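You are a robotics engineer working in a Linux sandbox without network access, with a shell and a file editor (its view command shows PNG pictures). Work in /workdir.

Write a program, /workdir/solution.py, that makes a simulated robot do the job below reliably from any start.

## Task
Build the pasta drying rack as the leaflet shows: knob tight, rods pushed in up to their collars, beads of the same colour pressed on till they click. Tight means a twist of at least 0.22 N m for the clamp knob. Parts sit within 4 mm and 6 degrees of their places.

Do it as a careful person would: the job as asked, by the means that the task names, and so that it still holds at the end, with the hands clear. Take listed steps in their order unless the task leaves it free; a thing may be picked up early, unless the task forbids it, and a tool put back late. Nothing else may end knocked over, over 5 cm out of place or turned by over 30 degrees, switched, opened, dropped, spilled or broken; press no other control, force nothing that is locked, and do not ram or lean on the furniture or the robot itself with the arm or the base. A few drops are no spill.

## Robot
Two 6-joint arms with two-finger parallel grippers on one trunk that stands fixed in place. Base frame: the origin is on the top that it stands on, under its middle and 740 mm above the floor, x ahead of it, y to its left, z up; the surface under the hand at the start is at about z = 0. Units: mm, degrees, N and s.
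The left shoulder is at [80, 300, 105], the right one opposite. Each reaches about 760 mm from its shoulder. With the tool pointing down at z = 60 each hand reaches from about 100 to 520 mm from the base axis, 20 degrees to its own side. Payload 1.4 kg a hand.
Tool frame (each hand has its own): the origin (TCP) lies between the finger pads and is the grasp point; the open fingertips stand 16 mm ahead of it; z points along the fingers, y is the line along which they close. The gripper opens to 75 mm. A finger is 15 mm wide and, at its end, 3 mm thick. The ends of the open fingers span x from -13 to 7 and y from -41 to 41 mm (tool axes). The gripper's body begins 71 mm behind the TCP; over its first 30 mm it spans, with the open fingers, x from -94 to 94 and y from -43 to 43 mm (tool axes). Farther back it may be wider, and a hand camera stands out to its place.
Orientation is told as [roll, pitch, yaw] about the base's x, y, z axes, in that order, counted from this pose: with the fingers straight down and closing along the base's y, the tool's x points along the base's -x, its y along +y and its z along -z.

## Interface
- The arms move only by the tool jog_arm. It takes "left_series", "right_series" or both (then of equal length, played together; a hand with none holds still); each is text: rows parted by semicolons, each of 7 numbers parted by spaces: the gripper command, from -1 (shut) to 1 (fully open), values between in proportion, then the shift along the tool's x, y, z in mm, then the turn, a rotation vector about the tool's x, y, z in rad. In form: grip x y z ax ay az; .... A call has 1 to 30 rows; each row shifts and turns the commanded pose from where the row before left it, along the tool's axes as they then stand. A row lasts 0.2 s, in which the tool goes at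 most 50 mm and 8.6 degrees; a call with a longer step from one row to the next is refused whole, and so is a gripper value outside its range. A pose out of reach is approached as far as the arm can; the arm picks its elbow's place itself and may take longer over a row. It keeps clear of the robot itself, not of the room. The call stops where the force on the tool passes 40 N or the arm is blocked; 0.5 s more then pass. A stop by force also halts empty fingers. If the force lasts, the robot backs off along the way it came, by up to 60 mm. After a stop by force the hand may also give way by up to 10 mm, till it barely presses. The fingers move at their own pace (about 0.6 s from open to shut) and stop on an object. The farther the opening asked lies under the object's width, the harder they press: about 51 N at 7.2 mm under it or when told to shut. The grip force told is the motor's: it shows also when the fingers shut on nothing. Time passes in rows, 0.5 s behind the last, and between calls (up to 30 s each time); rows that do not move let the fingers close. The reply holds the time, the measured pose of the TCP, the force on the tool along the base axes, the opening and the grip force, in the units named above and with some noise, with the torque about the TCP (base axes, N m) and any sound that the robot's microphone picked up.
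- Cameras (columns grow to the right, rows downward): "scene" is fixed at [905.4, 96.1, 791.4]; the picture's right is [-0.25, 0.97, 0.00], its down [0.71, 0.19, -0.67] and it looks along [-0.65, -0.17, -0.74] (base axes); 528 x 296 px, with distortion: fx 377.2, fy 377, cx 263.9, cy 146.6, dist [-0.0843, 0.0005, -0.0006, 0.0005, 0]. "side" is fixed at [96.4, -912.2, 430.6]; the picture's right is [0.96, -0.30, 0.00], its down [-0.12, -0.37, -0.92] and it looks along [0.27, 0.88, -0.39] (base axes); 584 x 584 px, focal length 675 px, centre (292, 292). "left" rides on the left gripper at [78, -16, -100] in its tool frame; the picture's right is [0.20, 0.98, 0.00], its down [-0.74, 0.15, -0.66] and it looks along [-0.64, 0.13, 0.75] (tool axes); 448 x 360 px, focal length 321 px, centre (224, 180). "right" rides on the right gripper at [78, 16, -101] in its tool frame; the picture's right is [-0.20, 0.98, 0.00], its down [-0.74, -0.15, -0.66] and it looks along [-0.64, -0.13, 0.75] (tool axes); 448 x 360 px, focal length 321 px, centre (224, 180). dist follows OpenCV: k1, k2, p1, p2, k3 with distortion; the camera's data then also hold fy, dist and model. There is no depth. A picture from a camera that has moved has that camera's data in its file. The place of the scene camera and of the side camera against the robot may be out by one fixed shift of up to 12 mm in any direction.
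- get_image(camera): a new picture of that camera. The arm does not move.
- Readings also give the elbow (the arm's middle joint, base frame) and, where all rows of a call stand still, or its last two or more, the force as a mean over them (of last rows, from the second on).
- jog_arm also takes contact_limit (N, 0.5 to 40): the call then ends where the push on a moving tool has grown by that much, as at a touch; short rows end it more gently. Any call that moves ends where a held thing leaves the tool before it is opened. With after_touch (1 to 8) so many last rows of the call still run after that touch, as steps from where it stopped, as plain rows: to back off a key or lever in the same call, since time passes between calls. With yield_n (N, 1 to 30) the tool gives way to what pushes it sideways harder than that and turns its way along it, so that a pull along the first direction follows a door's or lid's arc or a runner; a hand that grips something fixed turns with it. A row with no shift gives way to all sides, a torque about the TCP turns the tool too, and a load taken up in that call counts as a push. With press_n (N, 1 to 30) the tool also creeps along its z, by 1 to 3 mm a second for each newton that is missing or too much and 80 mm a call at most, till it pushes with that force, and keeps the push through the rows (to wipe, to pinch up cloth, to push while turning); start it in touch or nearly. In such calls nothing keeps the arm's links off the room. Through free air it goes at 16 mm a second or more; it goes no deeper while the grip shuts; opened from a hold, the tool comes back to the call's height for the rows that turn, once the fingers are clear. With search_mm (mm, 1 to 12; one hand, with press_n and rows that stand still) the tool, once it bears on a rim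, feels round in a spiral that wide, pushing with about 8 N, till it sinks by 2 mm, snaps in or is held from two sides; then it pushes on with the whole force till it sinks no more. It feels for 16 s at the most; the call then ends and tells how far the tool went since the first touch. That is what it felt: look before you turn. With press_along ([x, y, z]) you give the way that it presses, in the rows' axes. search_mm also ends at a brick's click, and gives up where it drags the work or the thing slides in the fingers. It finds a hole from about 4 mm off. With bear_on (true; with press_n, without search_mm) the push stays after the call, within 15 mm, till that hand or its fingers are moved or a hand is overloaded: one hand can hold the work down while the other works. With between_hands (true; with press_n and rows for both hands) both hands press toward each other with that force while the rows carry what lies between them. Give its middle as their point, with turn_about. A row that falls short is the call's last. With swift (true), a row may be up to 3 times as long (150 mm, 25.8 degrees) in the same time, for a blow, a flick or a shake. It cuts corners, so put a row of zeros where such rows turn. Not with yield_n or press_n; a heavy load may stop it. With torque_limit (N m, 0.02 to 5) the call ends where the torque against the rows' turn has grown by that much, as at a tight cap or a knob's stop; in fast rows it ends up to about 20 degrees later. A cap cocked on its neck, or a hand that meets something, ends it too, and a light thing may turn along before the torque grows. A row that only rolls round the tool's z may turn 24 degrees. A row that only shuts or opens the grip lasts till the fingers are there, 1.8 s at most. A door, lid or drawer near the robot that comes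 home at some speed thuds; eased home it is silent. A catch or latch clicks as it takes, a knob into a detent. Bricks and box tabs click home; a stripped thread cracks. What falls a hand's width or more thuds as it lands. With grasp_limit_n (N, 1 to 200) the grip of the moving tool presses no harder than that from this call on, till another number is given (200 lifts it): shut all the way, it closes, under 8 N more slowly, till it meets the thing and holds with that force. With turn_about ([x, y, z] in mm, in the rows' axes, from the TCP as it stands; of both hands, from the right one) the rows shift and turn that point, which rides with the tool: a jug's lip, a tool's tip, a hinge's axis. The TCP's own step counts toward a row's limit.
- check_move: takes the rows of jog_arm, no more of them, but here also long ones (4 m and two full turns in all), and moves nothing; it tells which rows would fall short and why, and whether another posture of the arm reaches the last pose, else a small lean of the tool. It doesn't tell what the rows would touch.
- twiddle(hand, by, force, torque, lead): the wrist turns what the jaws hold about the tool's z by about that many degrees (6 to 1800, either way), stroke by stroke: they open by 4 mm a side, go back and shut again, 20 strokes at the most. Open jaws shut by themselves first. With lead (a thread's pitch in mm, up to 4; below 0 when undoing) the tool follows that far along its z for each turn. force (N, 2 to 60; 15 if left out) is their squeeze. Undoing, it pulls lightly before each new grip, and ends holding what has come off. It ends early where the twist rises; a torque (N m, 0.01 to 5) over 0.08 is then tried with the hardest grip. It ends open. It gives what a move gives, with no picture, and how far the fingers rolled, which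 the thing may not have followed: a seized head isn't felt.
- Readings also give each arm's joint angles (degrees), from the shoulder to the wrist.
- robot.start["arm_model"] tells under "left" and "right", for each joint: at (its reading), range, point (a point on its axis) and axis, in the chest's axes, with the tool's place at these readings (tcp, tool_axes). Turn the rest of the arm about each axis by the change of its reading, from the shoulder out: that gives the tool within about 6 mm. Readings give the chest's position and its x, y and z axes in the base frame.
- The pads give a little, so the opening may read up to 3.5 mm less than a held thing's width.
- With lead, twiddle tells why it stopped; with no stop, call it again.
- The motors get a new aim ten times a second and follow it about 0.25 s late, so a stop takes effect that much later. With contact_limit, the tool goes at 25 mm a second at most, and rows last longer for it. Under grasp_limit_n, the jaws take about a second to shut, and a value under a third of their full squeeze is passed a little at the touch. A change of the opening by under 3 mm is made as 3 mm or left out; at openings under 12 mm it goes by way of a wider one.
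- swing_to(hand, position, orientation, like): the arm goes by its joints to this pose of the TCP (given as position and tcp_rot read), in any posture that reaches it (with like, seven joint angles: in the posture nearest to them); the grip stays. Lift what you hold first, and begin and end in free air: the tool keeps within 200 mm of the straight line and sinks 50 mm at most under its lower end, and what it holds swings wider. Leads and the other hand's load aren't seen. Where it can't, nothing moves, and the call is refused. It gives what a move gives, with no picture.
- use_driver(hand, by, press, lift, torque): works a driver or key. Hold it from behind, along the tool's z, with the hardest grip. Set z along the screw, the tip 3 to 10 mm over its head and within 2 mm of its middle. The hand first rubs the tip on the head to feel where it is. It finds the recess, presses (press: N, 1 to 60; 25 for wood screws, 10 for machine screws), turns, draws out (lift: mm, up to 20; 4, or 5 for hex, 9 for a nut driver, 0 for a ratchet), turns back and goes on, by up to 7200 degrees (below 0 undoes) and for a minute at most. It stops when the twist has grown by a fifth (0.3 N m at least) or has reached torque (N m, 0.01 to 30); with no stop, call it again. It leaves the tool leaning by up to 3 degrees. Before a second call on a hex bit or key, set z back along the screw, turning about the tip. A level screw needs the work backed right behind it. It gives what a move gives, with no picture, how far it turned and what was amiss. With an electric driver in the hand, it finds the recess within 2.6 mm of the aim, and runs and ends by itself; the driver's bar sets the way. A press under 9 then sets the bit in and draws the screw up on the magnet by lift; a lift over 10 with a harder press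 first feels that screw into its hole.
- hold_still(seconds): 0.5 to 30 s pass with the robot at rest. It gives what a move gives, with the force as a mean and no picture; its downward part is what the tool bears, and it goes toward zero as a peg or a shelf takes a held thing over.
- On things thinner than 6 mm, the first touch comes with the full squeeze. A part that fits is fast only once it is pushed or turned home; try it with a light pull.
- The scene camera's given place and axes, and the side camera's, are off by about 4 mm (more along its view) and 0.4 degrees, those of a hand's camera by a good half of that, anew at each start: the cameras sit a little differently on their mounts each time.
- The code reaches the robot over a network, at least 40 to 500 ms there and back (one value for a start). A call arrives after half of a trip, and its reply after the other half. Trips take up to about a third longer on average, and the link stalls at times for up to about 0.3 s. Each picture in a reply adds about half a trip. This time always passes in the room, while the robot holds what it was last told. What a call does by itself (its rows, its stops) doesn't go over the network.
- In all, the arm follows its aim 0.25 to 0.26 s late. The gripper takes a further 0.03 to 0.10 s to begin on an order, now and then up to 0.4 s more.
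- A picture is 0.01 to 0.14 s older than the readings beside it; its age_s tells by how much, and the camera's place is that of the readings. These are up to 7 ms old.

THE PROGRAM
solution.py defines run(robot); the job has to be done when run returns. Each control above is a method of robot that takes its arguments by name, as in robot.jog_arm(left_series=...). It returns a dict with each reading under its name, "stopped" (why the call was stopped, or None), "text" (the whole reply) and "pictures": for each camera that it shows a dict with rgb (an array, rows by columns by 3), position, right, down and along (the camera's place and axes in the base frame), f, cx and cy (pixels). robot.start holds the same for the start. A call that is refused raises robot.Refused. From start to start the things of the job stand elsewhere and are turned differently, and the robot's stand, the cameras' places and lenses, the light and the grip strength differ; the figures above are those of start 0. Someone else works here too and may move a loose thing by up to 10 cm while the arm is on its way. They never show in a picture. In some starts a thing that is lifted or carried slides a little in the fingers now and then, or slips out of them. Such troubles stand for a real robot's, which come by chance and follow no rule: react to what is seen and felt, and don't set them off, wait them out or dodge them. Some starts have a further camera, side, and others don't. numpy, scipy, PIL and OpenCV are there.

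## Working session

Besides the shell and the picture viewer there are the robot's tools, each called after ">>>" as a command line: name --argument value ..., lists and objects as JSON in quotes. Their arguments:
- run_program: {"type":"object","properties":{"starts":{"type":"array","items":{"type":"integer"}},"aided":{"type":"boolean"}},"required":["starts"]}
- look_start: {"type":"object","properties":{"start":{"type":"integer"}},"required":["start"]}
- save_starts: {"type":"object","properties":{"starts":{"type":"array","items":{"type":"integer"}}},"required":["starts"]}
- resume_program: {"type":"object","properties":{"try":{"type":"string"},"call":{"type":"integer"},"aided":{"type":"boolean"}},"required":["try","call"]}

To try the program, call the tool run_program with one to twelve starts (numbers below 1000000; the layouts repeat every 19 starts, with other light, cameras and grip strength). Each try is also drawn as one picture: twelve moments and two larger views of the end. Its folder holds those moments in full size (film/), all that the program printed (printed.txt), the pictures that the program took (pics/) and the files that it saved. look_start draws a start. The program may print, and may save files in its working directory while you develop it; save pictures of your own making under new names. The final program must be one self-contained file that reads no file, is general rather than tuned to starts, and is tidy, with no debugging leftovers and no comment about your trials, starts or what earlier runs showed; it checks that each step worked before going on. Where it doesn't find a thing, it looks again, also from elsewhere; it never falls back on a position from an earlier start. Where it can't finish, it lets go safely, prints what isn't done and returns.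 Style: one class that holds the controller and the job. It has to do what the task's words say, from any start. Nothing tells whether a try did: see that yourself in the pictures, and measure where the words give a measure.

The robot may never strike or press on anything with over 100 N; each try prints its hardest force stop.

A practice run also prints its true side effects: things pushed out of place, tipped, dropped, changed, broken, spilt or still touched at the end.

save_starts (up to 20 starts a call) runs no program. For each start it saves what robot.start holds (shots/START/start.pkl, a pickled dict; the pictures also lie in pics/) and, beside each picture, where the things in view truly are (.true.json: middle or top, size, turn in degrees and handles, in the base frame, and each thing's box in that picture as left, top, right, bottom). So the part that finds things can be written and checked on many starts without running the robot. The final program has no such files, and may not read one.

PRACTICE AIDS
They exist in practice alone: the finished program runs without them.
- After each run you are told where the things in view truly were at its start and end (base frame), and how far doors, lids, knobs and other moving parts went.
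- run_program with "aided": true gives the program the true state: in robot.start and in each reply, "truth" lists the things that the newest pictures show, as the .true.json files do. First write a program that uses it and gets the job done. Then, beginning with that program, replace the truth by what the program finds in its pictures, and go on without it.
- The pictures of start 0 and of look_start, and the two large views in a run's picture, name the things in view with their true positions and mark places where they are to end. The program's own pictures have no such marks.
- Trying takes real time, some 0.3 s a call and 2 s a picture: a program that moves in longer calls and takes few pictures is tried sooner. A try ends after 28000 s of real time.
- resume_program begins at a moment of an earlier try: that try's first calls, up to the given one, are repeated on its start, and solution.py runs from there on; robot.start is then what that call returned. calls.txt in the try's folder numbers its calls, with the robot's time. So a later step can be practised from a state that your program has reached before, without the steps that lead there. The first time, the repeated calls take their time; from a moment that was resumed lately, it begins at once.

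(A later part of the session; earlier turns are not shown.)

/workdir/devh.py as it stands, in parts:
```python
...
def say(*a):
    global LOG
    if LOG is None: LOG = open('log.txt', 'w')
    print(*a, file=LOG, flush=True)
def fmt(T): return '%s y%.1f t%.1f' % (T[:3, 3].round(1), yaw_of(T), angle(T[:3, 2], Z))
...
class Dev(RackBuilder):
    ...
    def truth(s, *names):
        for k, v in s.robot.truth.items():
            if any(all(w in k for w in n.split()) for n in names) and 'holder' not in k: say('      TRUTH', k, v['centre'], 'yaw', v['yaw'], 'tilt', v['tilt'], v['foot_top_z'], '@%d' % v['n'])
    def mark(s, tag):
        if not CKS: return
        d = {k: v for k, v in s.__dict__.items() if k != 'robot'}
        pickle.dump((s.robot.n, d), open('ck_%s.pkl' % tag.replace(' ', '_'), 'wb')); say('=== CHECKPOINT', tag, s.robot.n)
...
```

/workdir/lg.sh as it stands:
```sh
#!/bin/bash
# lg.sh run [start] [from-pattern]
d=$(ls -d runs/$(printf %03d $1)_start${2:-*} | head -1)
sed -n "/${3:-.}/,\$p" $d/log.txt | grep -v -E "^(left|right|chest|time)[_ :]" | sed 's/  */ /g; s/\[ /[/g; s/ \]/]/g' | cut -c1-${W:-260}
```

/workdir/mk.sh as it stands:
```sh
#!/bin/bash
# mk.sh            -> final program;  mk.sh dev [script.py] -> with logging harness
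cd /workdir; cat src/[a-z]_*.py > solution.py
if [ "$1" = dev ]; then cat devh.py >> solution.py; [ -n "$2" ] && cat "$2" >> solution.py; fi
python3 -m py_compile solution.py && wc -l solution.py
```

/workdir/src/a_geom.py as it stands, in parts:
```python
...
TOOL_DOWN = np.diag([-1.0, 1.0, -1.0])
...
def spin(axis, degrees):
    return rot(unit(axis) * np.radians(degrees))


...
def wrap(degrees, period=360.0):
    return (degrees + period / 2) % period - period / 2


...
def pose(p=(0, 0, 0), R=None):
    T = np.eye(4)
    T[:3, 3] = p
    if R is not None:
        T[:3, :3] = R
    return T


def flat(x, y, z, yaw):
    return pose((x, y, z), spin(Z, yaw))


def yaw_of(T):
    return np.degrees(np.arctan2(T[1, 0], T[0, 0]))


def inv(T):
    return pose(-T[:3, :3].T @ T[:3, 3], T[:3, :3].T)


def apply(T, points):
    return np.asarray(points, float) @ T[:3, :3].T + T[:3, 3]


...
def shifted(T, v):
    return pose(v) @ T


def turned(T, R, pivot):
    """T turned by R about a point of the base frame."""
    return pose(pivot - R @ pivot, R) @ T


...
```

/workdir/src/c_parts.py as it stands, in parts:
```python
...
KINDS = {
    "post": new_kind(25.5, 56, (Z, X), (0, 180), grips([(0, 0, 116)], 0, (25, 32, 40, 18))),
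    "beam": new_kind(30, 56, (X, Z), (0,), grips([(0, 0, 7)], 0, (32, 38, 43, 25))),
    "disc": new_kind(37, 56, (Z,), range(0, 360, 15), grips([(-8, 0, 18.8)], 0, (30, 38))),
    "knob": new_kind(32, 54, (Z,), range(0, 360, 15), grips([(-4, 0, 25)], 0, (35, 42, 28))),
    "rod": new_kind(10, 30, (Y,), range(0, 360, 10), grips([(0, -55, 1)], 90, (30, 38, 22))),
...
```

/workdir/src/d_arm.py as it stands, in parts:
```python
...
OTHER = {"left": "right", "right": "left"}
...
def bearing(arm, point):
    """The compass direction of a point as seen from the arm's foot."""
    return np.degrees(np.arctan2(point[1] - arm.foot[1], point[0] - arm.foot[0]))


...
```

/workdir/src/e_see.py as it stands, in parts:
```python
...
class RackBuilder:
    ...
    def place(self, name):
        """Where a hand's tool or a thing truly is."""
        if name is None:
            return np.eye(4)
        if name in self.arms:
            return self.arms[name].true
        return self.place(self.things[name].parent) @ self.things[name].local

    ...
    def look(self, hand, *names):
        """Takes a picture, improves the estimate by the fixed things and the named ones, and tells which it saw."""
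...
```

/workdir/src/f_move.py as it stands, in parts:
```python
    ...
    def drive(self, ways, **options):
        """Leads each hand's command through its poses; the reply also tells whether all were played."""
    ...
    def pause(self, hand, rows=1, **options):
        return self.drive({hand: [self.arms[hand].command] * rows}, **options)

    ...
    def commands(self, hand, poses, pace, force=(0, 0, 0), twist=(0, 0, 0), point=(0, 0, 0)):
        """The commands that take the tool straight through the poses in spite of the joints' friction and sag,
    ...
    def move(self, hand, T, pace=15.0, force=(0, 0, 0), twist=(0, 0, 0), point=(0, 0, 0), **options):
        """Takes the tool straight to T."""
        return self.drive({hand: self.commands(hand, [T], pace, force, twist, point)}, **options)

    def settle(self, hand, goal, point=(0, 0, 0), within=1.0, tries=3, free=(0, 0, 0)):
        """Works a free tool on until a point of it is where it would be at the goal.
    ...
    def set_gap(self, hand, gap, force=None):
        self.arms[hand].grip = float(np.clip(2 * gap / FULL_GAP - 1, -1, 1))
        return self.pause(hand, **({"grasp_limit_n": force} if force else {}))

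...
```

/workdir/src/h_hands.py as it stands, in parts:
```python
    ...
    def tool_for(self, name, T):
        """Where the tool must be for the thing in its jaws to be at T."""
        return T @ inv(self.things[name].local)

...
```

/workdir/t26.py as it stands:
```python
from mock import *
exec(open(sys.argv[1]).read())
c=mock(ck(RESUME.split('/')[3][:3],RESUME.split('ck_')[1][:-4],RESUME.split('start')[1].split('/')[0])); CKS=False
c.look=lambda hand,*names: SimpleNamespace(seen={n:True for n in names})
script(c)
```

View /workdir/start0/pics/000_side.png

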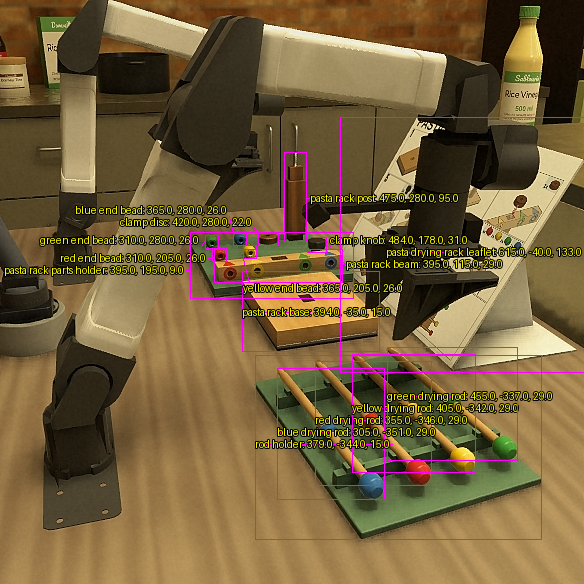

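```bash
cd /workdir && W=230 ./lg.sh 22 5 "CHECKPOINT knob_seen" | head -70; cat runs/022_start5/printed.txt | tail -5; ls runs/022_start5
```

```text
=== CHECKPOINT knob_seen 137
#138 t231 l 3r d[0.3 -0.9 -7.7] at[310.5 -36.3 214.8] dq[0. -0.5 0.1 -0.4 0.3 -0.3] F[0.5 -2.1 1.4] M[0.0, 0.04, 0.01] g32.0 
#139 t232 l 2r d[0.3 1.2 2.1] at[310.8 -35.1 216.8] dq[0.1 -0.2 -0.4 -0.1 0.2 -0.3] F[-0.7 0.3 -0.5] M[-0.05, 0.03, 0.04] g32.0 
REL [0.4 0.6 183.8] y-2.1 t0.2
 TRUTH pasta rack base [312.0, -37.0, 15.0] yaw -83.0 tilt 0 [0.0, 31.0] @139
 TRUTH clamp knob [312.0, -37.0, 206.0] yaw -49.0 tilt 1 [191.0, 222.0] @139
#140 t234 l 5r d[-0.7 -0.8 -5.7] at[310.1 -35.9 211.2] dq[-0.1 0.3 -0.5 0.3 -0.3 -0.2] F[1.1 -1.9 2.5] M[-0.03, -0.02, 0.05] g32.0 
REL [-0.3 -0.5 178.1] y-2.3 t0.7
 TRUTH pasta rack base [312.0, -37.0, 15.0] yaw -83.0 tilt 0 [0.0, 31.0] @140
 TRUTH clamp knob [311.0, -37.0, 201.0] yaw -49.0 tilt 1 [186.0, 216.0] @140
#141 t235 l 2r d[-0.9 0.8 -2.6] at[309.2 -35.1 208.5] dq[-0.2 1.4 -0.6 2.1 -1. -0.] F[-1. 1.8 0.8] M[-0.07, -0.08, -0.02] g32.0 
REL [-1.2 0.7 175.5] y-2.2 t0.3
 TRUTH pasta rack base [312.0, -37.0, 15.0] yaw -83.0 tilt 0 [0.0, 31.0] @141
 TRUTH clamp knob [311.0, -37.0, 198.0] yaw -49.0 tilt 1 [183.0, 214.0] @141
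#142 t239 l 16r d[5.8 3.5 -0.7] at[315. -31.6 207.9] dq[-0.4 1.3 -0.5 2.2 0.4 -0.6] F[-3. 2.2 0.4] M[-0.03, 0.03, 0.04] g32.0 
REL [0.2 0.9 174.8] y-91.8 t0.5
 TRUTH pasta rack base [312.0, -37.0, 15.0] yaw -83.0 tilt 0 [0.0, 31.0] @142
 TRUTH clamp knob [312.0, -36.0, 198.0] yaw -138.0 tilt 0 [183.0, 213.0] @142
#143 t240 l 2r d[0.3 0.2 -0.2] at[315.4 -31.4 207.7] dq[-0.2 -0.3 -0. -0.4 -0.1 -0.5] F[-3.3 2.6 -2.9] M[-0.02, -0.01, 0.06] g32.0 
#144 t240 PIC right
 post True m0.78 n23 d[-0.1 0. -0.] [0. 0. -0.2] -> [313.3 -36.1 8.3] y8.7 t0.3
 knob True m0.73 n52 d[-0.1 0.2 0.8] [-0.3 0.5 0.] -> [314.7 -35.3 183.5] y-83.1 t0.7
#145 t242 l 1r d[0.4 -0.1 -0.1] at[316. -31.6 208.1] dq[-0.1 0.1 -0.7 0.2 0.1 -0.3] F[1.2 -1.3 1.] M[0.02, 0.02, 0.04] g46.2 
#146 t246 l 14r d[-4.6 -3.2 1.8] at[311.4 -34.8 209.9] dq[0.1 0.9 -1.4 1.1 0.5 0.5] F[-0.2 2. -1.6] M[-0.03, -0.03, -0.01] g46.2 
 TRUTH clamp knob [313.0, -37.0, 198.0] yaw -138.0 tilt 0 [183.0, 213.0] @146
#147 t247 l 1r d[0.3 -0.1 -0.1] at[311.7 -34.9 209.8] dq[-0. 0.8 -1.2 1. -0. 0.2] F[1.4 -0.8 2.6] M[0.01, 0.06, -0.01] g32.0 
#148 t251 l 16r d[2.4 1.6 -1.3] at[314.1 -33.3 208.5] dq[-0.4 1.6 -0.3 2.4 0.6 -0.9] F[-0.4 -0.1 3.6] M[-0.07, 0.07, 0.08] g32.0 
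REL [-1. -0.9 175.5] y-91.7 t0.2
 TRUTH pasta rack base [312.0, -37.0, 15.0] yaw -83.0 tilt 0 [0.0, 31.0] @148
 TRUTH clamp knob [311.0, -37.0, 198.0] yaw 132.0 tilt 1 [183.0, 213.0] @148
#149 t252 l 2r d[0.5 0.6 0.6] at[314.5 -32.7 209.1] dq[-0.3 0.5 -1.1 0.8 0.2 -0.6] F[1.3 -1. 1.5] M[-0.01, 0.11, 0.02] g32.0 
#150 t252 PIC right
 post True m0.81 n25 d[-0. 0. -0.] [-0. -0. -0.1] -> [313.3 -36. 8.3] y8.7 t0.3
 knob True m0.69 n62 d[-0.1 -0. -0.8] [-0.1 0.6 0.] -> [313.8 -36.7 184.1] y-83.3 t0.5
#151 t254 l 1r d[0.1 0.1 -0.] at[314.6 -32.6 208.7] dq[-0.3 0.5 -1.1 0.8 0.2 -0.6] F[-0.3 0.9 0.4] M[-0.03, 0.04, 0.06] g46.2 
#152 t258 l 14r d[-3.3 -3. 1.6] at[311.3 -35.6 210.3] dq[0.1 0.8 -1.2 1.1 0.5 0.5] F[-0.4 2.5 -1.1] M[-0.01, 0.0, -0.06] g46.2 
 TRUTH clamp knob [313.0, -37.0, 198.0] yaw 132.0 tilt 0 [183.0, 213.0] @152
#153 t259 l 1r d[0.2 0.3 0.3] at[311.5 -35.3 210.6] dq[0. 0.4 -0.7 0.6 0.2 0.1] F[0.3 -1.1 2.] M[0.02, 0.03, -0.03] g32.0 
#154 t263 l 16r d[2.2 2.9 -1.5] at[313.8 -32.4 209.1] dq[-0.2 2. -0.7 2.6 0.9 -0.8] F[-2.1 0.9 1.9] M[0.01, 0.1, 0.1] g32.0 
REL [-1.2 -0.1 176.1] y-91.8 t0.4
 TRUTH pasta rack base [312.0, -37.0, 15.0] yaw -83.0 tilt 0 [0.0, 31.0] @154
 TRUTH clamp knob [311.0, -37.0, 197.0] yaw 42.0 tilt 1 [182.0, 213.0] @154
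#155 t264 l 2r d[0.1 0.1 0.5] at[313.9 -32.3 209.6] dq[-0.3 0.6 -1.3 0.8 0.5 -0.8] F[0. -1.1 0.1] M[-0.04, 0.06, 0.01] g32.0 
#156 t264 PIC right
 post True m0.81 n27 d[0. 0. 0.] [-0.1 -0.1 -0.1] -> [313.3 -36. 8.3] y8.7 t0.3
 knob True m0.71 n51 d[0.1 0.3 -1.4] [0.2 0. -0.] -> [313.3 -36.3 184.4] y-83.1 t0.6
#157 t266 l 1r d[1.2 -0.1 -0.4] at[315.3 -32.3 208.7] dq[-0.3 0.6 -1.4 1.1 0.1 -0.8] F[0.4 -1. 1.5] M[0.03, 0.03, 0.01] g46.2 
#158 t270 l 14r d[-4.3 -3.4 2.1] at[311. -35.7 210.8] dq[-0.1 0.7 -1.3 1. 0.1 0.1] F[-1.1 3.6 -2.2] M[-0.03, 0.02, -0.07] g46.2 
 TRUTH clamp knob [313.0, -37.0, 197.0] yaw 42.0 tilt 0 [182.0, 212.0] @158
#159 t271 l 1r d[0. 0.1 0.] at[311. -35.6 210.8] dq[-0. 0.6 -1. 0.7 0.1 0.] F[-0.3 0.7 0.2] M[-0.02, 0.0, -0.02] g32.0 
#160 t275 l 16r d[2.7 3.5 -1.6] at[313.7 -32.2 209.2] dq[-0.2 2. -0.9 2.7 0.9 -1.] F[-1.9 1.4 2.8] M[-0.05, 0.04, 0.08] g32.0 
REL [-1.3 0. 176.2] y-91.6 t0.4
 TRUTH pasta rack base [312.0, -37.0, 15.0] yaw -83.0 tilt 0 [0.0, 31.0] @160
 TRUTH clamp knob [311.0, -37.0, 197.0] yaw -47.0 tilt 1 [182.0, 212.0] @160
#161 t276 l 2r d[0.4 -0.1 0.9] at[314.1 -32.2 210.] dq[-0.3 0.5 -1.1 0.7 0.6 -0.7] F[1.4 -0.7 2.4] M[-0.02, 0.11, 0.05] g32.0 
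#162 t276 PIC right
 post True m0.79 n26 d[-0.1 0. -0.] [-0.1 -0.1 -0.1] -> [313.4 -36. 8.3] y8.6 t0.3
 knob True m0.74 n51 d[-0. 0.2 -1.6] [-0.1 0.2 0.] -> [313.5 -36.3 184.7] y-83.2 t0.6
#163 t278 l 1r d[0.2 0.1 -0.2] at[314.5 -32. 209.2] dq[-0.3 0.5 -1.2 0.7 0.5 -0.6] F[0.1 -0.9 0.2] M[-0.04, 0.09, 0.0] g45.9 
#164 t282 l 14r d[-3.3 -3.7 2.1] at[311.2 -35.7 211.3] dq[0. 0.3 -0.5 0.4 0.3 -0.1] F[-0.9 3.8 -2.3] M[-0.02, -0.01, -0.05] g45.9 
 TRUTH clamp knob [313.0, -37.0, 197.0] yaw -47.0 tilt 0 [182.0, 212.0] @164
#165 t283 l 1r d[1. -0.1 -0.2] at[312.2 -35.9 211.1] dq[0. 0.6 -1.1 1. -0.1 0.1] F[0.7 -1.3 2.1] M[0.02, 0.02, -0.02] g32.0 
=== CHECKPOINT knob_4 165
calls 165 pics 9 cpu 4
calls.txt
ck_knob_4.pkl
ck_knob_over.pkl
ck_knob_seen.pkl
ck_knob_up.pkl
film
film.png
log.pkl
log.txt
pics
printed.txt
solution.py
```

```bash
cd /workdir && cat > ex14.py <<'EOF'
RESUME='/workdir/runs/022_start5/ck_knob_4.pkl'
def script(c):
    hand='left'; a=c.arms[hand]
    local=inv(c.place('post'))@c.place('knob'); local=flat(0,0,181,yaw_of(local))
    def rel(): say('REL',fmt(inv(c.place('post'))@c.place('knob'))); c.truth('knob','base')
    def goal(z,turn=0): return c.tool_for('knob',c.place('post')@shifted(local,z*Z)@flat(0,0,0,turn))
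    z=174.5-181
    for i in range(34):
        c.mark('stroke%d'%i)
        r=c.drive({hand:c.commands(hand,[goal(z,-t) for t in range(10,101,10)],40,-3*Z)},torque_limit=0.15); rel()
        if not r['done']:
            say(r['text']); c.look(OTHER[hand],'post','beam','knob'); rel(); break
        z-=0.3
        c.set_gap(hand,46)
        c.drive({hand:c.commands(hand,[goal(z,-t) for t in range(90,-1,-10)],45)}); 
        c.set_gap(hand,0)
    c.mark('knob_stop')
EOF
./mk.sh dev ex14.py && python3 t26.py ex14.py | head -8
```

```text
1546 solution.py
#1 t4 l 18r {'torque_limit': 0.15} d[  3.8   7.9 -11.7] at[316.  -28.  199.4] dq[0. 0. 0. 0. 0. 0.] F[0. 0. 0.] M[0, 0, 0] g32.0 
REL [  0.8   4.9 166.2] y-101.8 t2.1
#2 t5 l 1r  d[0. 0. 0.] at[316.  -28.  199.4] dq[0. 0. 0. 0. 0. 0.] F[0. 0. 0.] M[0, 0, 0] g46.0 
#3 t9 l 16r  d[-4.  -7.9 10.1] at[312.  -35.9 209.5] dq[0. 0. 0. 0. 0. 0.] F[0. 0. 0.] M[0, 0, 0] g46.0 
#4 t9 l 1r  d[0. 0. 0.] at[312.  -35.9 209.5] dq[0. 0. 0. 0. 0. 0.] F[0. 0. 0.] M[0, 0, 0] g32.0 
#5 t13 l 18r {'torque_limit': 0.15} d[  4.    7.9 -10.7] at[316.  -28.  198.8] dq[0. 0. 0. 0. 0. 0.] F[0. 0. 0.] M[0, 0, 0] g32.0 
REL [  0.8   5.  165.7] y-101.8 t2.2
#6 t14 l 1r  d[0. 0. 0.] at[316.  -28.  198.8] dq[0. 0. 0. 0. 0. 0.] F[0. 0. 0.] M[0, 0, 0] g46.0 Traceback (most recent call last):
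  File "/workdir/t26.py", line 5, in <module>
    script(c)
    ~~~~~~^^^
  File "<string>", line 15, in script
  File "src", line 1494, in drive
  File "src", line 1466, in say
BrokenPipeError: [Errno 32] Broken pipe
Exception ignored on flushing sys.stdout:
BrokenPipeError: [Errno 32] Broken pipe
```

>>> resume_program --try "022_start5" --call 165 --aided true

```text
start 5: the program ran to its end; ended at 526 s after 74 calls; force stops 0; side effects: pr knob is still touched; picture: runs/023_start5/film.png
truly, at the start (base frame, mm): pasta rack base middle [312.0, -37.0, 15.0], turned -83.0 degrees; pasta rack post middle [413.0, 276.0, 95.0], turned -90.0 degrees; pasta rack beam middle [332.0, 112.0, 29.0], turned -90.0 degrees; clamp disc middle [358.0, 276.0, 22.0], turned -90.0 degrees; red drying rod middle [316.0, -284.0, 29.0], turned 2.0 degrees; yellow drying rod middle [366.0, -283.0, 29.0], turned 2.0 degrees; green drying rod middle [416.0, -281.0, 29.0], turned 2.0 degrees; blue drying rod middle [266.0, -286.0, 29.0], turned 2.0 degrees; clamp knob middle [349.0, 204.0, 31.0], turned -55.0 degrees; red end bead middle [248.0, 202.0, 26.0], turned 159.0 degrees; yellow end bead middle [303.0, 202.0, 26.0], turned 159.0 degrees; green end bead middle [248.0, 277.0, 26.0], turned 159.0 degrees; blue end bead middle [303.0, 277.0, 26.0], turned 159.0 degrees; rod holder middle [340.0, -284.0, 15.0], turned -88.0 degrees; pasta rack parts holder middle [332.0, 192.0, 9.0], turned -90.0 degrees; pasta drying rack leaflet middle [565.0, -40.0, 133.0], turned -90.0 degrees
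truly, at the end (base frame, mm): pasta rack base middle [312.0, -37.0, 15.0], turned -83.0 degrees; pasta rack post middle [312.0, -38.0, 99.0], turned -82.0 degrees; pasta rack beam middle [312.0, -39.0, 151.0], turned -83.0 degrees; clamp disc middle [311.0, -40.0, 170.0], turned -144.0 degrees; red drying rod middle [316.0, -284.0, 29.0], turned 2.0 degrees; yellow drying rod middle [366.0, -283.0, 29.0], turned 2.0 degrees; green drying rod middle [416.0, -281.0, 29.0], turned 2.0 degrees; blue drying rod middle [266.0, -286.0, 29.0], turned 2.0 degrees; clamp knob middle [311.0, -40.0, 191.0], turned -57.0 degrees; red end bead middle [248.0, 202.0, 26.0], turned 159.0 degrees; yellow end bead middle [303.0, 202.0, 26.0], turned 159.0 degrees; green end bead middle [248.0, 277.0, 26.0], turned 159.0 degrees; blue end bead middle [303.0, 277.0, 26.0], turned 159.0 degrees; rod holder middle [340.0, -284.0, 15.0], turned -88.0 degrees; pasta drying rack leaflet middle [565.0, -40.0, 133.0], turned -90.0 degrees; pasta rack parts holder middle [332.0, 192.0, 9.0], turned -90.0 degrees
calls 239 pics 1 cpu 3
```

```bash
cd /workdir && W=200 ./lg.sh 23 5 | grep -E "torque|knob" | grep -v CHECK | tail -42 | cut -c1-170; W=400 ./lg.sh 23 5 | tail -14
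```

```text
#166 t290 l 18r {'torque_limit': 0.15} d[1.2 3.1 -1.2] at[313.3 -32.9 209.9] dq[-0.3 1.3 -0.1 1.3 1.1 -0.8] F[-1.9 1.1 0.9] M[-0.06, 0.13, 0.09] g32.0 
 TRUTH clamp knob [310.0, -37.0, 197.0] yaw -147.0 tilt 1 [182.0, 212.0] @166
#170 t304 l 18r {'torque_limit': 0.15} d[3.2 3. -1.3] at[314.7 -32.1 206.9] dq[-0.1 1.4 -0.8 1.8 1. -0.5] F[-1.4 0.6 1.4] M[-0.03, -0.01, 0.07] g32.0 
 TRUTH clamp knob [311.0, -37.0, 196.0] yaw 114.0 tilt 0 [181.0, 212.0] @170
#174 t316 l 18r {'torque_limit': 0.15} d[3.3 3.6 -1.8] at[313.9 -32.3 205.6] dq[-0.3 1.7 -1.4 2.2 0.6 -1.] F[-3. 1.8 0.4] M[-0.05, 0.06, 0.06] g32.0 
 TRUTH clamp knob [311.0, -38.0, 196.0] yaw 14.0 tilt 1 [181.0, 211.0] @174
#178 t329 l 18r {'torque_limit': 0.15} d[2.5 3.9 -1.8] at[313.3 -32.2 206.4] dq[-0.3 1.6 -1.1 1.8 0.9 -0.9] F[-2.4 1.1 -0.2] M[-0.05, 0.06, 0.06] g32.0 
 TRUTH clamp knob [310.0, -37.0, 196.0] yaw -85.0 tilt 1 [181.0, 211.0] @178
#182 t342 l 18r {'torque_limit': 0.15} d[3.7 4. -1.9] at[314.1 -32.2 205.3] dq[-0.4 1.3 -0.7 1.7 0.6 -0.8] F[-5.1 3.3 1.1] M[-0.1, 0.01, 0.06] g32.0 
 TRUTH clamp knob [310.0, -38.0, 195.0] yaw 176.0 tilt 1 [180.0, 211.0] @182
#186 t356 l 18r {'torque_limit': 0.15} d[2.7 3.1 -1.7] at[313.2 -32.9 204.9] dq[-0.5 1.7 -1.4 2.3 0.6 -1.] F[-1.7 1.4 0.2] M[-0.06, 0.02, 0.0] g32.0 
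 TRUTH clamp knob [310.0, -38.0, 195.0] yaw 76.0 tilt 1 [180.0, 211.0] @186
#190 t369 l 18r {'torque_limit': 0.15} d[2.7 3.5 -2.1] at[313.5 -32.5 205.2] dq[-0.4 1.7 -1.2 2.1 0.6 -0.9] F[-4.3 3.4 0.6] M[0.0, 0.03, 0.04] g32.0 
 TRUTH clamp knob [310.0, -37.0, 195.0] yaw -23.0 tilt 1 [179.0, 210.0] @190
#194 t382 l 18r {'torque_limit': 0.15} d[2.7 3.8 -1.4] at[312.8 -32.6 204.5] dq[-0.4 1.9 -1.6 2.3 0.7 -1.2] F[3. -3.2 7.1] M[0.14, 0.11, 0.07] g32.0 
 TRUTH clamp knob [309.0, -38.0, 194.0] yaw -122.0 tilt 1 [179.0, 210.0] @194
#198 t395 l 18r {'torque_limit': 0.15} d[2.4 4. -1.4] at[312.7 -32.7 204.1] dq[-0.5 1.6 -1.2 2. 0.5 -1.1] F[-1.9 2.3 1.] M[-0.05, 0.05, 0.08] g32.0 
 TRUTH clamp knob [310.0, -38.0, 194.0] yaw 138.0 tilt 1 [179.0, 210.0] @198
#202 t407 l 18r {'torque_limit': 0.15} d[2.6 3.9 -1.7] at[312.5 -32.7 201.9] dq[-0.6 2. -2.1 2.8 0.3 -1.3] F[-4.3 4.2 -0.3] M[-0.08, 0.03, 0.07] g32.0 
 TRUTH clamp knob [310.0, -38.0, 194.0] yaw 39.0 tilt 1 [178.0, 209.0] @202
#206 t421 l 18r {'torque_limit': 0.15} d[2.2 4.1 -2.] at[312.1 -32.7 203.1] dq[-0.6 2. -1.9 2.6 0.4 -1.3] F[-3.6 3.9 0.] M[-0.07, 0.06, 0.04] g32.0 
 TRUTH clamp knob [309.0, -38.0, 193.0] yaw -60.0 tilt 1 [178.0, 209.0] @206
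#210 t435 l 18r {'torque_limit': 0.15} d[3.1 4. -1.6] at[312.5 -32.2 202.6] dq[-0.6 2. -1.8 2.5 0.3 -1.2] F[-4.9 3.5 0.4] M[-0.04, 0.02, 0.07] g32.0 
 TRUTH clamp knob [309.0, -38.0, 193.0] yaw -159.0 tilt 1 [178.0, 209.0] @210
#214 t448 l 18r {'torque_limit': 0.15} d[3.1 4.9 -1.7] at[312.8 -32.8 201.3] dq[-0.5 1.6 -1.5 2.2 0.6 -0.9] F[-2.5 1.6 0.8] M[-0.05, 0.04, 0.02] g32.0 
 TRUTH clamp knob [309.0, -39.0, 193.0] yaw 101.0 tilt 1 [177.0, 208.0] @214
#218 t462 l 18r {'torque_limit': 0.15} d[3.6 5.3 -1.5] at[312.5 -31.6 200.9] dq[-0.6 2.4 -2.7 3.1 0.2 -1.4] F[-4.1 2.6 -0.2] M[-0.02, 0.08, 0.08] g32.3 
 TRUTH clamp knob [309.0, -38.0, 192.0] yaw 2.0 tilt 1 [177.0, 208.0] @218
#222 t475 l 18r {'torque_limit': 0.15} d[2.4 5.2 -1.5] at[311.9 -32.5 201.4] dq[-0.6 2.3 -2.5 3.1 0.4 -1.7] F[0.9 -0.6 3.6] M[0.01, 0.07, 0.07] g32.0 
 TRUTH clamp knob [308.0, -38.0, 192.0] yaw -97.0 tilt 2 [177.0, 208.0] @222
#226 t489 l 18r {'torque_limit': 0.15} d[3. 4.4 -1.4] at[311.8 -32.7 201.2] dq[-0.7 2.1 -2.1 2.7 0.2 -1.5] F[1.2 0.4 4.6] M[0.04, 0.07, 0.08] g32.3 
 TRUTH clamp knob [308.0, -39.0, 192.0] yaw 164.0 tilt 2 [176.0, 207.0] @226
#230 t503 l 18r {'torque_limit': 0.15} d[3. 4.7 -1.7] at[311.3 -32. 200.] dq[-0.8 2.6 -3. 3.2 0.2 -1.2] F[-1.2 2.5 1.7] M[0.03, 0.06, 0.06] g32.0 
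 TRUTH clamp knob [308.0, -38.0, 191.0] yaw 64.0 tilt 2 [176.0, 207.0] @230
#234 t516 l 18r {'torque_limit': 0.15} d[2.4 6.1 -1.3] at[311.2 -31.8 200.9] dq[-0.6 2.5 -2.7 3. 0.4 -1.7] F[-1.9 2.3 0.6] M[-0.03, 0.09, 0.12] g32.3 
 TRUTH clamp knob [308.0, -38.0, 191.0] yaw -35.0 tilt 2 [175.0, 207.0] @234
#238 t526 l 18r {'torque_limit': 0.15} d[-1. 2.3 0.3] at[306.5 -36. 201.] dq[0. 0. 0. 0. 0. 0.] F[0.4 1.3 0.9] M[-0.1, -0.04, -0.12] g32.3 stopped in row 6 (left hand): t
 TRUTH clamp knob [311.0, -40.0, 191.0] yaw -57.0 tilt 1 [176.0, 206.0] @238
stopped in row 6 (left hand): the torque grew by the amount asked; the commanded pose is now the measured one
 knob False m0.31 n54 d[1.1 -0.2 0.3] [-0. -0. -0.] -> [310.1 -38.5 176.2] y-15.6 t0.7
 TRUTH clamp knob [311.0, -40.0, 191.0] yaw -57.0 tilt 1 [176.0, 206.0] @239
#237 t523 l 1r d[0.3 0.2 -0.3] at[307.4 -38.4 200.7] dq[-0.7 0.4 -1.4 1. -0.3 -0.8] F[-1. 1.3 0.1] M[-0.07, 0.06, 0.0] g32.3 
=== CHECKPOINT stroke18 237
#238 t526 l 18r {'torque_limit': 0.15} d[-1. 2.3 0.3] at[306.5 -36. 201.] dq[0. 0. 0. 0. 0. 0.] F[0.4 1.3 0.9] M[-0.1, -0.04, -0.12] g32.3 stopped in row 6 (left hand): the torque grew by the amount asked; the commanded pose is now the measured one
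REL [-4.5 -1.7 167.9] y-24.3 t0.8
 TRUTH pasta rack base [312.0, -37.0, 15.0] yaw -83.0 tilt 0 [0.0, 31.0] @238
 TRUTH clamp knob [311.0, -40.0, 191.0] yaw -57.0 tilt 1 [176.0, 206.0] @238
stopped in row 6 (left hand): the torque grew by the amount asked; the commanded pose is now the measured one
#239 t526 PIC right
 beam True m0.81 n364 d[0.1 -2.3 1.] [0.3 -0.6 -1.1] -> [315.2 -36.8 152.7] y7.3 t0.6
 knob False m0.31 n54 d[1.1 -0.2 0.3] [-0. -0. -0.] -> [310.1 -38.5 176.2] y-15.6 t0.7
REL [-4.5 -1.6 167.9] y-24.3 t0.8
 TRUTH pasta rack base [312.0, -37.0, 15.0] yaw -83.0 tilt 0 [0.0, 31.0] @239
 TRUTH clamp knob [311.0, -40.0, 191.0] yaw -57.0 tilt 1 [176.0, 206.0] @239
=== CHECKPOINT knob_stop 239
```

```bash
cd /workdir && cat > ex15.py <<'EOF'
RESUME='/workdir/runs/023_start5/ck_knob_stop.pkl'
def script(c):
    hand='left'; a=c.arms[hand]
    def rel(): say('YAW %.2f'%yaw_of(a.reading)); c.truth('knob','rack base','beam')
    say([v for k,v in c.robot.truth.items() if 'knob' in k])
    point=apply(c.things['knob'].local,(0,0,20))
    T=c.place(hand)
    c.move(hand,T,force=-10*Z,point=point); rel()
    for tw in (0.1,0.2,0.3,0.4,0.5,0.6,0.7,0.8,1.0,1.2,1.4,1.7,2.0):
        for k in range(2):
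            now=c.place('knob'); G=turned(T,spin(Z,wrap(yaw_of(c.place(hand))-yaw_of(T))),apply(T,point))
            say('twist',tw); c.move(hand,G,4,force=-10*Z,twist=-tw*Z,point=point); r=c.pause(hand,3); rel()
EOF
./mk.sh dev ex15.py
```

```text
1541 solution.py
```

>>> resume_program --try "023_start5" --call 239 --aided true

```text
start 5: the program ran to its end; ended at 607 s after 53 calls; force stops 0; side effects: pr knob is still touched; picture: runs/024_start5/film.png
truly, at the start (base frame, mm): pasta rack base middle [312.0, -37.0, 15.0], turned -83.0 degrees; pasta rack post middle [413.0, 276.0, 95.0], turned -90.0 degrees; pasta rack beam middle [332.0, 112.0, 29.0], turned -90.0 degrees; clamp disc middle [358.0, 276.0, 22.0], turned -90.0 degrees; red drying rod middle [316.0, -284.0, 29.0], turned 2.0 degrees; yellow drying rod middle [366.0, -283.0, 29.0], turned 2.0 degrees; green drying rod middle [416.0, -281.0, 29.0], turned 2.0 degrees; blue drying rod middle [266.0, -286.0, 29.0], turned 2.0 degrees; clamp knob middle [349.0, 204.0, 31.0], turned -55.0 degrees; red end bead middle [248.0, 202.0, 26.0], turned 159.0 degrees; yellow end bead middle [303.0, 202.0, 26.0], turned 159.0 degrees; green end bead middle [248.0, 277.0, 26.0], turned 159.0 degrees; blue end bead middle [303.0, 277.0, 26.0], turned 159.0 degrees; rod holder middle [340.0, -284.0, 15.0], turned -88.0 degrees; pasta rack parts holder middle [332.0, 192.0, 9.0], turned -90.0 degrees; pasta drying rack leaflet middle [565.0, -40.0, 133.0], turned -90.0 degrees
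truly, at the end (base frame, mm): pasta rack base middle [312.0, -37.0, 15.0], turned -83.0 degrees; pasta rack post middle [309.0, -38.0, 99.0], turned -84.0 degrees; pasta rack beam middle [307.0, -39.0, 151.0], turned -87.0 degrees; clamp disc middle [306.0, -39.0, 170.0], turned -161.0 degrees; red drying rod middle [316.0, -284.0, 29.0], turned 2.0 degrees; yellow drying rod middle [366.0, -283.0, 29.0], turned 2.0 degrees; green drying rod middle [416.0, -281.0, 29.0], turned 2.0 degrees; blue drying rod middle [266.0, -286.0, 29.0], turned 2.0 degrees; clamp knob middle [306.0, -39.0, 191.0], turned -132.0 degrees; red end bead middle [248.0, 202.0, 26.0], turned 159.0 degrees; yellow end bead middle [303.0, 202.0, 26.0], turned 159.0 degrees; green end bead middle [248.0, 277.0, 26.0], turned 159.0 degrees; blue end bead middle [303.0, 277.0, 26.0], turned 159.0 degrees; rod holder middle [340.0, -284.0, 15.0], turned -88.0 degrees; pasta drying rack leaflet middle [565.0, -40.0, 133.0], turned -90.0 degrees; pasta rack parts holder middle [332.0, 192.0, 9.0], turned -90.0 degrees
calls 292 pics 0 cpu 2
```

```bash
cd /workdir && W=300 ./lg.sh 24 5 | head -1;  W=200 ./lg.sh 24 5 | python3 -c "
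import sys,re
o=''
for l in sys.stdin:
    if l.startswith('twist'): print(o); o=l.strip()
    elif l.startswith('#') and ' 3r d' in l: o+=' '+l[l.index('dq'):].strip()
    elif l.startswith('#') and l.split('g3')[-1][4:].strip(): o+=' !'+l.split('g3')[-1]
    elif l.startswith('YAW'): o+=' '+l.strip()
    elif 'TRUTH' in l: o+=' '+re.search(r'(\w+) \[',l).group(1)+re.search(r'yaw (\S+)',l).group(1)
print(o)"
```

```text
[{'name': 'clamp knob', 'centre': [311.0, -40.0, 191.0], 'size': [34.0, 34.0, 30.0], 'yaw': -57.0, 'tilt': 1, 'foot_top_z': [176.0, 206.0], 'n': 239}]
 YAW 149.60 base-83.0 beam-83.0 knob-57.0
twist 0.1 dq[0.1 2.3 2.3 5.1 -1.6 -0.3] F[0.2 1.7 6.3] M[-0.16, -0.05, -0.07] g32.3 dq[0.1 2.3 2.3 5.1 -1.6 -0.3] F[-0.5 1.5 8.] M[-0.11, -0.02, -0.07] g32.3 YAW 149.40 base-83.0 beam-83.0 knob-56.0
twist 0.1 dq[0.2 2.5 2.2 5.4 -1.4 -0.4] F[0.4 0.4 7.2] M[-0.12, 0.05, 0.04] g32.3 dq[0.2 2.5 2.2 5.3 -1.4 -0.4] F[1.2 0.6 8.8] M[-0.08, 0.0, -0.01] g32.3 YAW 149.30 base-83.0 beam-83.0 knob-57.0
twist 0.2 dq[0.2 2.4 2.2 5.4 -1.8 -0.9] F[1.6 0.4 8.2] M[-0.07, -0.01, 0.01] g32.3 dq[0.2 2.4 2.2 5.4 -1.8 -0.9] F[-0.3 0.6 7.6] M[-0.16, -0.01, 0.03] g32.3 YAW 148.80 base-83.0 beam-83.0 knob-57.0
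twist 0.2 dq[-0.1 2.5 2.2 5.4 -2.2 -0.9] F[0.8 -0.4 8.7] M[-0.05, 0.02, 0.11] g32.3 dq[-0.1 2.4 2.2 5.4 -2.3 -1.] F[-0.3 -0.8 8.5] M[-0.06, 0.0, 0.07] g32.3 YAW 148.60 base-83.0 beam-84.0 knob-57.0
twist 0.3 dq[0.2 2.4 2.3 5.4 -2.1 -1.1] F[0.6 -3.2 10.6] M[-0.04, -0.03, 0.21] g32.3 dq[0.1 2.3 2.5 5.3 -2.1 -1.1] F[0.5 -1.2 9.2] M[-0.07, 0.01, 0.11] g32.3 YAW 148.10 base-83.0 beam-84.0 knob-58.0
twist 0.3 dq[0.2 2.3 2.5 5.1 -2. -1.5] F[0.2 0.4 6.9] M[-0.18, 0.0, 0.13] g32.3 dq[0.2 2.3 2.5 5.1 -2. -1.5] F[0. 1.6 6.7] M[-0.15, -0.05, 0.12] g32.3 YAW 147.80 base-83.0 beam-84.0 knob-58.0
twist 0.4 dq[0.4 2.3 2.5 5.2 -2.1 -1.5] F[1.4 -2.1 10.7] M[-0.11, 0.0, 0.12] g32.3 dq[0.4 2.3 2.5 5.3 -2.1 -1.5] F[1. -1.3 9.6] M[-0.12, -0.03, 0.09] g32.3 YAW 147.00 base-83.0 beam-84.0 knob-59.0
twist 0.4 dq[0.1 2.3 2.5 5.3 -2.3 -1.3] F[0.4 -1.2 9.8] M[-0.11, 0.01, 0.12] g32.3 dq[0.1 2.3 2.5 5.3 -2.3 -1.3] F[1.5 0.2 10.2] M[-0.12, -0.01, 0.11] g32.3 YAW 146.00 base-83.0 beam-84.0 knob-60.0
twist 0.5 dq[0. 2.2 2.7 5.2 -2.7 -1.6] F[1.7 -3.7 9.6] M[-0.15, -0.02, 0.23] g32.3 dq[-0. 2.2 2.6 5.3 -2.6 -1.5] F[1.1 -0.5 9.5] M[-0.12, 0.01, 0.14] g32.3 YAW 144.60 base-83.0 beam-84.0 knob-61.0
twist 0.5 dq[-0. 2. 3. 5.1 -2.5 -1.5] F[0.7 -0.7 9.4] M[-0.12, -0.07, 0.17] g32.3 dq[-0. 2.1 2.9 5.1 -2.4 -1.3] F[0.6 0.3 9.4] M[-0.14, 0.0, 0.11] g32.3 YAW 142.90 base-83.0 beam-84.0 knob-63.0
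twist 0.6 dq[0. 2. 2.9 5.2 -2.4 -1.3] F[-0.2 -0.5 10.1] M[-0.1, -0.02, 0.14] g32.3 YAW 140.70 base-83.0 beam-84.0 knob-65.0
twist 0.6 dq[0. 2.4 2.4 5.6 -2.3 -1.2] F[0.8 1. 8.] M[-0.11, -0.05, 0.15] g32.3 YAW 138.40 base-83.0 beam-85.0 knob-67.0
twist 0.7 dq[0.1 2.1 2.9 5.2 -2.3 -1.3] F[0.7 -0.6 8.8] M[-0.07, -0.01, 0.15] g32.3 YAW 135.60 base-83.0 beam-85.0 knob-70.0
twist 0.7 dq[0.2 2.2 2.7 5.4 -2. -1.3] F[0.6 -0.4 9.5] M[-0.12, -0.04, 0.16] g32.3 YAW 132.90 base-83.0 beam-85.0 knob-72.0
twist 0.8 dq[0.1 2.4 2.5 5.5 -2.2 -1.4] F[1.3 -0.5 9.1] M[-0.08, 0.0, 0.19] g32.3 YAW 129.70 base-83.0 beam-85.0 knob-76.0
twist 0.8 dq[0.1 2.2 2.8 5.3 -2. -1.4] F[0.4 -0.3 9.] M[-0.07, -0.09, 0.17] g32.3 YAW 126.50 base-83.0 beam-85.0 knob-79.0
twist 1.0 dq[0.4 2.1 2.9 5.1 -1.9 -1.3] F[1. 0.5 8.8] M[-0.1, -0.04, 0.15] g32.3 YAW 122.20 base-83.0 beam-85.0 knob-83.0
twist 1.0 dq[0.3 2.5 2.4 5.3 -1.8 -1.2] F[1.3 -0.2 9.1] M[-0.06, 0.06, 0.2] g32.3 YAW 117.70 base-83.0 beam-85.0 knob-87.0
twist 1.2 dq[0.4 2.5 2.5 4.8 -2. -1.5] F[-0.1 1.4 9.1] M[-0.04, 0.01, 0.21] g32.3 YAW 112.60 base-83.0 beam-85.0 knob-92.0
twist 1.2 dq[0.4 2.8 2.2 4.8 -1.7 -1.5] F[1.1 0.8 9.] M[-0.05, 0.12, 0.27] g32.3 YAW 107.40 base-83.0 beam-85.0 knob-97.0
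twist 1.4 dq[0.5 2.7 2.1 4.8 -1.8 -2.] F[0. 1.3 7.1] M[-0.04, 0.07, 0.27] g32.3 YAW 101.80 base-83.0 beam-86.0 knob-103.0
twist 1.4 dq[0.5 2.6 2.3 4.4 -1.5 -2.1] F[-0.1 1.8 8.7] M[0.0, 0.11, 0.3] g32.3 YAW 96.50 base-83.0 beam-86.0 knob-108.0
twist 1.7 dq[0.8 2.7 2. 4. -1.6 -2.7] F[0.6 1.8 8.3] M[0.03, 0.16, 0.36] g32.3 YAW 90.40 base-83.0 beam-86.0 knob-114.0
twist 1.7 dq[0.9 2.5 2.2 3.3 -1.1 -2.9] F[0.7 2.4 8.6] M[0.04, 0.16, 0.35] g32.3 YAW 84.80 base-83.0 beam-86.0 knob-120.0
twist 2.0 dq[1. 2.5 2.2 2.5 -1.1 -3.4] F[-0.4 2.4 8.4] M[0.06, 0.2, 0.47] g32.3 YAW 78.30 base-83.0 beam-86.0 knob-126.0
twist 2.0 dq[1.1 2.7 1.8 2.2 -0.6 -4.] F[1.7 1.3 10.5] M[0.08, 0.23, 0.5] g32.3 YAW 72.60 base-83.0 beam-87.0 knob-132.0
```

```bash
cd /workdir && cat > ex15.py <<'EOF'
RESUME='/workdir/runs/023_start5/ck_stroke18.pkl'
def script(c):
    hand='left'; a=c.arms[hand]
    def rel(): say('YAW %.2f'%yaw_of(a.reading)); c.truth('knob','rack base','beam')
    c.look('right','post','beam'); c.set_gap(hand,46)
    axis=c.place('post')@pose((0,0,168)); b=bearing(a,axis[:3,3])
    def tool(turn): return flat(*axis[:3,3],b+turn)@KINDS['knob'].grasps[0]
    for limit in (0.35,0.35,0.5,0.7,1.0,1.5):
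        c.drive({hand:c.commands(hand,[tool(t) for t in np.linspace(wrap(yaw_of(c.place(hand)@pose(R=TOOL_DOWN))-b),45,8)],45)})
        c.settle(hand,tool(45)); c.set_gap(hand,0); say('twist',limit)
        r=c.drive({hand:c.commands(hand,[tool(t) for t in range(35,-56,-10)],30,-3*Z)},torque_limit=limit); rel()
        c.mark('lim%g'%limit)
        c.set_gap(hand,46); rel()
EOF
./mk.sh dev ex15.py
```

```text
1542 solution.py
```

>>> resume_program --try "023_start5" --call 237 --aided true

```text
start 5: the program ran to its end; ended at 592 s after 37 calls; force stops 0; side effects: pr knob is still touched; picture: runs/025_start5/film.png
truly, at the start (base frame, mm): pasta rack base middle [312.0, -37.0, 15.0], turned -83.0 degrees; pasta rack post middle [413.0, 276.0, 95.0], turned -90.0 degrees; pasta rack beam middle [332.0, 112.0, 29.0], turned -90.0 degrees; clamp disc middle [358.0, 276.0, 22.0], turned -90.0 degrees; red drying rod middle [316.0, -284.0, 29.0], turned 2.0 degrees; yellow drying rod middle [366.0, -283.0, 29.0], turned 2.0 degrees; green drying rod middle [416.0, -281.0, 29.0], turned 2.0 degrees; blue drying rod middle [266.0, -286.0, 29.0], turned 2.0 degrees; clamp knob middle [349.0, 204.0, 31.0], turned -55.0 degrees; red end bead middle [248.0, 202.0, 26.0], turned 159.0 degrees; yellow end bead middle [303.0, 202.0, 26.0], turned 159.0 degrees; green end bead middle [248.0, 277.0, 26.0], turned 159.0 degrees; blue end bead middle [303.0, 277.0, 26.0], turned 159.0 degrees; rod holder middle [340.0, -284.0, 15.0], turned -88.0 degrees; pasta rack parts holder middle [332.0, 192.0, 9.0], turned -90.0 degrees; pasta drying rack leaflet middle [565.0, -40.0, 133.0], turned -90.0 degrees
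truly, at the end (base frame, mm): pasta rack base middle [327.0, -35.0, 15.0], turned -114.0 degrees; pasta rack post middle [326.0, -35.0, 99.0], turned -114.0 degrees; pasta rack beam middle [325.0, -35.0, 151.0], turned -117.0 degrees; clamp disc middle [325.0, -35.0, 170.0], turned 174.0 degrees; red drying rod middle [316.0, -285.0, 29.0], turned 2.0 degrees; yellow drying rod middle [366.0, -283.0, 29.0], turned 2.0 degrees; green drying rod middle [416.0, -282.0, 29.0], turned 2.0 degrees; blue drying rod middle [266.0, -286.0, 29.0], turned 2.0 degrees; clamp knob middle [325.0, -34.0, 191.0], turned 167.0 degrees; red end bead middle [248.0, 202.0, 26.0], turned 159.0 degrees; yellow end bead middle [303.0, 202.0, 26.0], turned 159.0 degrees; green end bead middle [248.0, 277.0, 26.0], turned 159.0 degrees; blue end bead middle [303.0, 277.0, 26.0], turned 159.0 degrees; pasta drying rack leaflet middle [565.0, -40.0, 133.0], turned -90.0 degrees; rod holder middle [340.0, -284.0, 15.0], turned -88.0 degrees; pasta rack parts holder middle [333.0, 192.0, 9.0], turned -90.0 degrees
calls 274 pics 1 cpu 2
```

```bash
cd /workdir && W=250 ./lg.sh 25 5 | grep -E "torque|TRUTH|YAW|CHECK|crack|sound" | sed 's/TRUTH //; s/pasta rack//'
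```

```text
#245 t538 l 22r {'torque_limit': 0.35} d[5. 3.6 -0.6] at[314.4 -31.2 198.] dq[0. 0. 0. 0. 0. 0.] F[0.3 -0.6 -0.1] M[-0.06, -0.05, 0.01] g32.3 stopped in row 16 (left hand): the torque grew by the amount asked; the commanded pose is now the measured o
YAW 105.60
  base [313.0, -37.0, 15.0] yaw -83.0 tilt 0 [0.0, 31.0] @245
  beam [314.0, -37.0, 151.0] yaw -85.0 tilt 1 [137.0, 165.0] @245
 clamp knob [314.0, -37.0, 191.0] yaw -100.0 tilt 1 [176.0, 206.0] @245
=== CHECKPOINT lim0.35 245
YAW 105.70
  base [313.0, -37.0, 15.0] yaw -83.0 tilt 0 [0.0, 31.0] @246
  beam [312.0, -37.0, 151.0] yaw -84.0 tilt 0 [138.0, 164.0] @246
 clamp knob [312.0, -37.0, 191.0] yaw -100.0 tilt 0 [176.0, 206.0] @246
#252 t550 l 22r {'torque_limit': 0.35} d[1.4 2.3 -0.1] at[312.4 -33.6 202.1] dq[0. 0. 0. 0. 0. 0.] F[-0.9 1.8 0.1] M[0.0, -0.06, -0.02] g32.0 stopped in row 5 (left hand): the torque grew by the amount asked; the commanded pose is now the measured on
YAW 160.50
  base [313.0, -37.0, 15.0] yaw -83.0 tilt 0 [0.0, 31.0] @252
  beam [314.0, -36.0, 151.0] yaw -84.0 tilt 1 [137.0, 165.0] @252
 clamp knob [314.0, -35.0, 191.0] yaw -112.0 tilt 1 [176.0, 206.0] @252
=== CHECKPOINT lim0.35 252
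YAW 160.20
  base [313.0, -37.0, 15.0] yaw -83.0 tilt 0 [0.0, 31.0] @253
  beam [313.0, -37.0, 151.0] yaw -84.0 tilt 0 [138.0, 164.0] @253
 clamp knob [313.0, -37.0, 191.0] yaw -112.0 tilt 0 [176.0, 206.0] @253
#258 t558 l 23r {'torque_limit': 0.5} d[1.1 2.1 0.] at[311.9 -33.2 200.3] dq[0. 0. 0. 0. 0. 0.] F[0.1 0.1 0.5] M[0.02, -0.01, -0.02] g32.0 stopped in row 5 (left hand): the torque grew by the amount asked; the commanded pose is now the measured one
YAW 159.80
  base [313.0, -37.0, 15.0] yaw -83.0 tilt 0 [0.0, 31.0] @258
  beam [314.0, -36.0, 151.0] yaw -85.0 tilt 1 [137.0, 165.0] @258
 clamp knob [314.0, -35.0, 191.0] yaw -124.0 tilt 1 [176.0, 206.0] @258
=== CHECKPOINT lim0.5 258
YAW 159.50
  base [313.0, -37.0, 15.0] yaw -83.0 tilt 0 [0.0, 31.0] @259
  beam [313.0, -37.0, 151.0] yaw -85.0 tilt 0 [138.0, 164.0] @259
 clamp knob [313.0, -37.0, 191.0] yaw -124.0 tilt 0 [176.0, 206.0] @259
#264 t566 l 23r {'torque_limit': 0.7} d[1. 3.4 -0.1] at[311.6 -32.3 200.3] dq[0. 0. 0. 0. 0. 0.] F[-0.6 3.2 -2.6] M[-0.07, -0.02, -0.03] g32.3 stopped in row 5 (left hand): the torque grew by the amount asked; the commanded pose is now the measured o
YAW 163.40
  base [313.0, -37.0, 15.0] yaw -83.0 tilt 0 [0.0, 31.0] @264
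  beam [314.0, -35.0, 151.0] yaw -85.0 tilt 1 [137.0, 165.0] @264
 clamp knob [314.0, -35.0, 191.0] yaw -133.0 tilt 1 [176.0, 206.0] @264
=== CHECKPOINT lim0.7 264
YAW 163.40
  base [313.0, -37.0, 15.0] yaw -83.0 tilt 0 [0.0, 31.0] @265
  beam [312.0, -37.0, 151.0] yaw -85.0 tilt 0 [138.0, 164.0] @265
 clamp knob [312.0, -37.0, 191.0] yaw -133.0 tilt 0 [176.0, 206.0] @265
#269 t576 l 22r {'torque_limit': 1.0} d[5.7 5.6 -0.1] at[315.5 -29.9 201.] dq[0. 0. 0. 0. 0. 0.] F[0.7 -0.7 -0.6] M[-0.01, -0.03, -0.17] g32.0 stopped in row 12 (left hand): the torque grew by the amount asked; the commanded pose is now the measured 
YAW 134.80
  base [315.0, -32.0, 15.0] yaw -90.0 tilt 0 [0.0, 31.0] @269
  beam [316.0, -32.0, 151.0] yaw -90.0 tilt 0 [137.0, 165.0] @269
 clamp knob [316.0, -32.0, 191.0] yaw -158.0 tilt 0 [176.0, 206.0] @269
=== CHECKPOINT lim1 269
YAW 134.80
  base [315.0, -32.0, 15.0] yaw -90.0 tilt 0 [0.0, 31.0] @270
  beam [315.0, -32.0, 151.0] yaw -91.0 tilt 0 [138.0, 164.0] @270
 clamp knob [315.0, -32.0, 191.0] yaw -158.0 tilt 0 [176.0, 206.0] @270
#273 t590 l 23r {'torque_limit': 1.5} d[17.8 8.7 -1.8] at[328.2 -26.7 199.5] dq[0.8 1.3 -0.1 3.2 -2.1 -5.] F[-2. 1.5 1.] M[-0.01, -0.1, 1.05] g32.3 
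YAW 77.40
  base [327.0, -35.0, 15.0] yaw -114.0 tilt 0 [0.0, 31.0] @273
  beam [327.0, -35.0, 151.0] yaw -119.0 tilt 0 [138.0, 164.0] @273
 clamp knob [327.0, -35.0, 191.0] yaw 165.0 tilt 0 [176.0, 206.0] @273
=== CHECKPOINT lim1.5 273
YAW 72.80
  base [327.0, -35.0, 15.0] yaw -114.0 tilt 0 [0.0, 31.0] @274
  beam [326.0, -35.0, 151.0] yaw -117.0 tilt 1 [137.0, 165.0] @274
 clamp knob [325.0, -34.0, 191.0] yaw 167.0 tilt 1 [176.0, 206.0] @274
```

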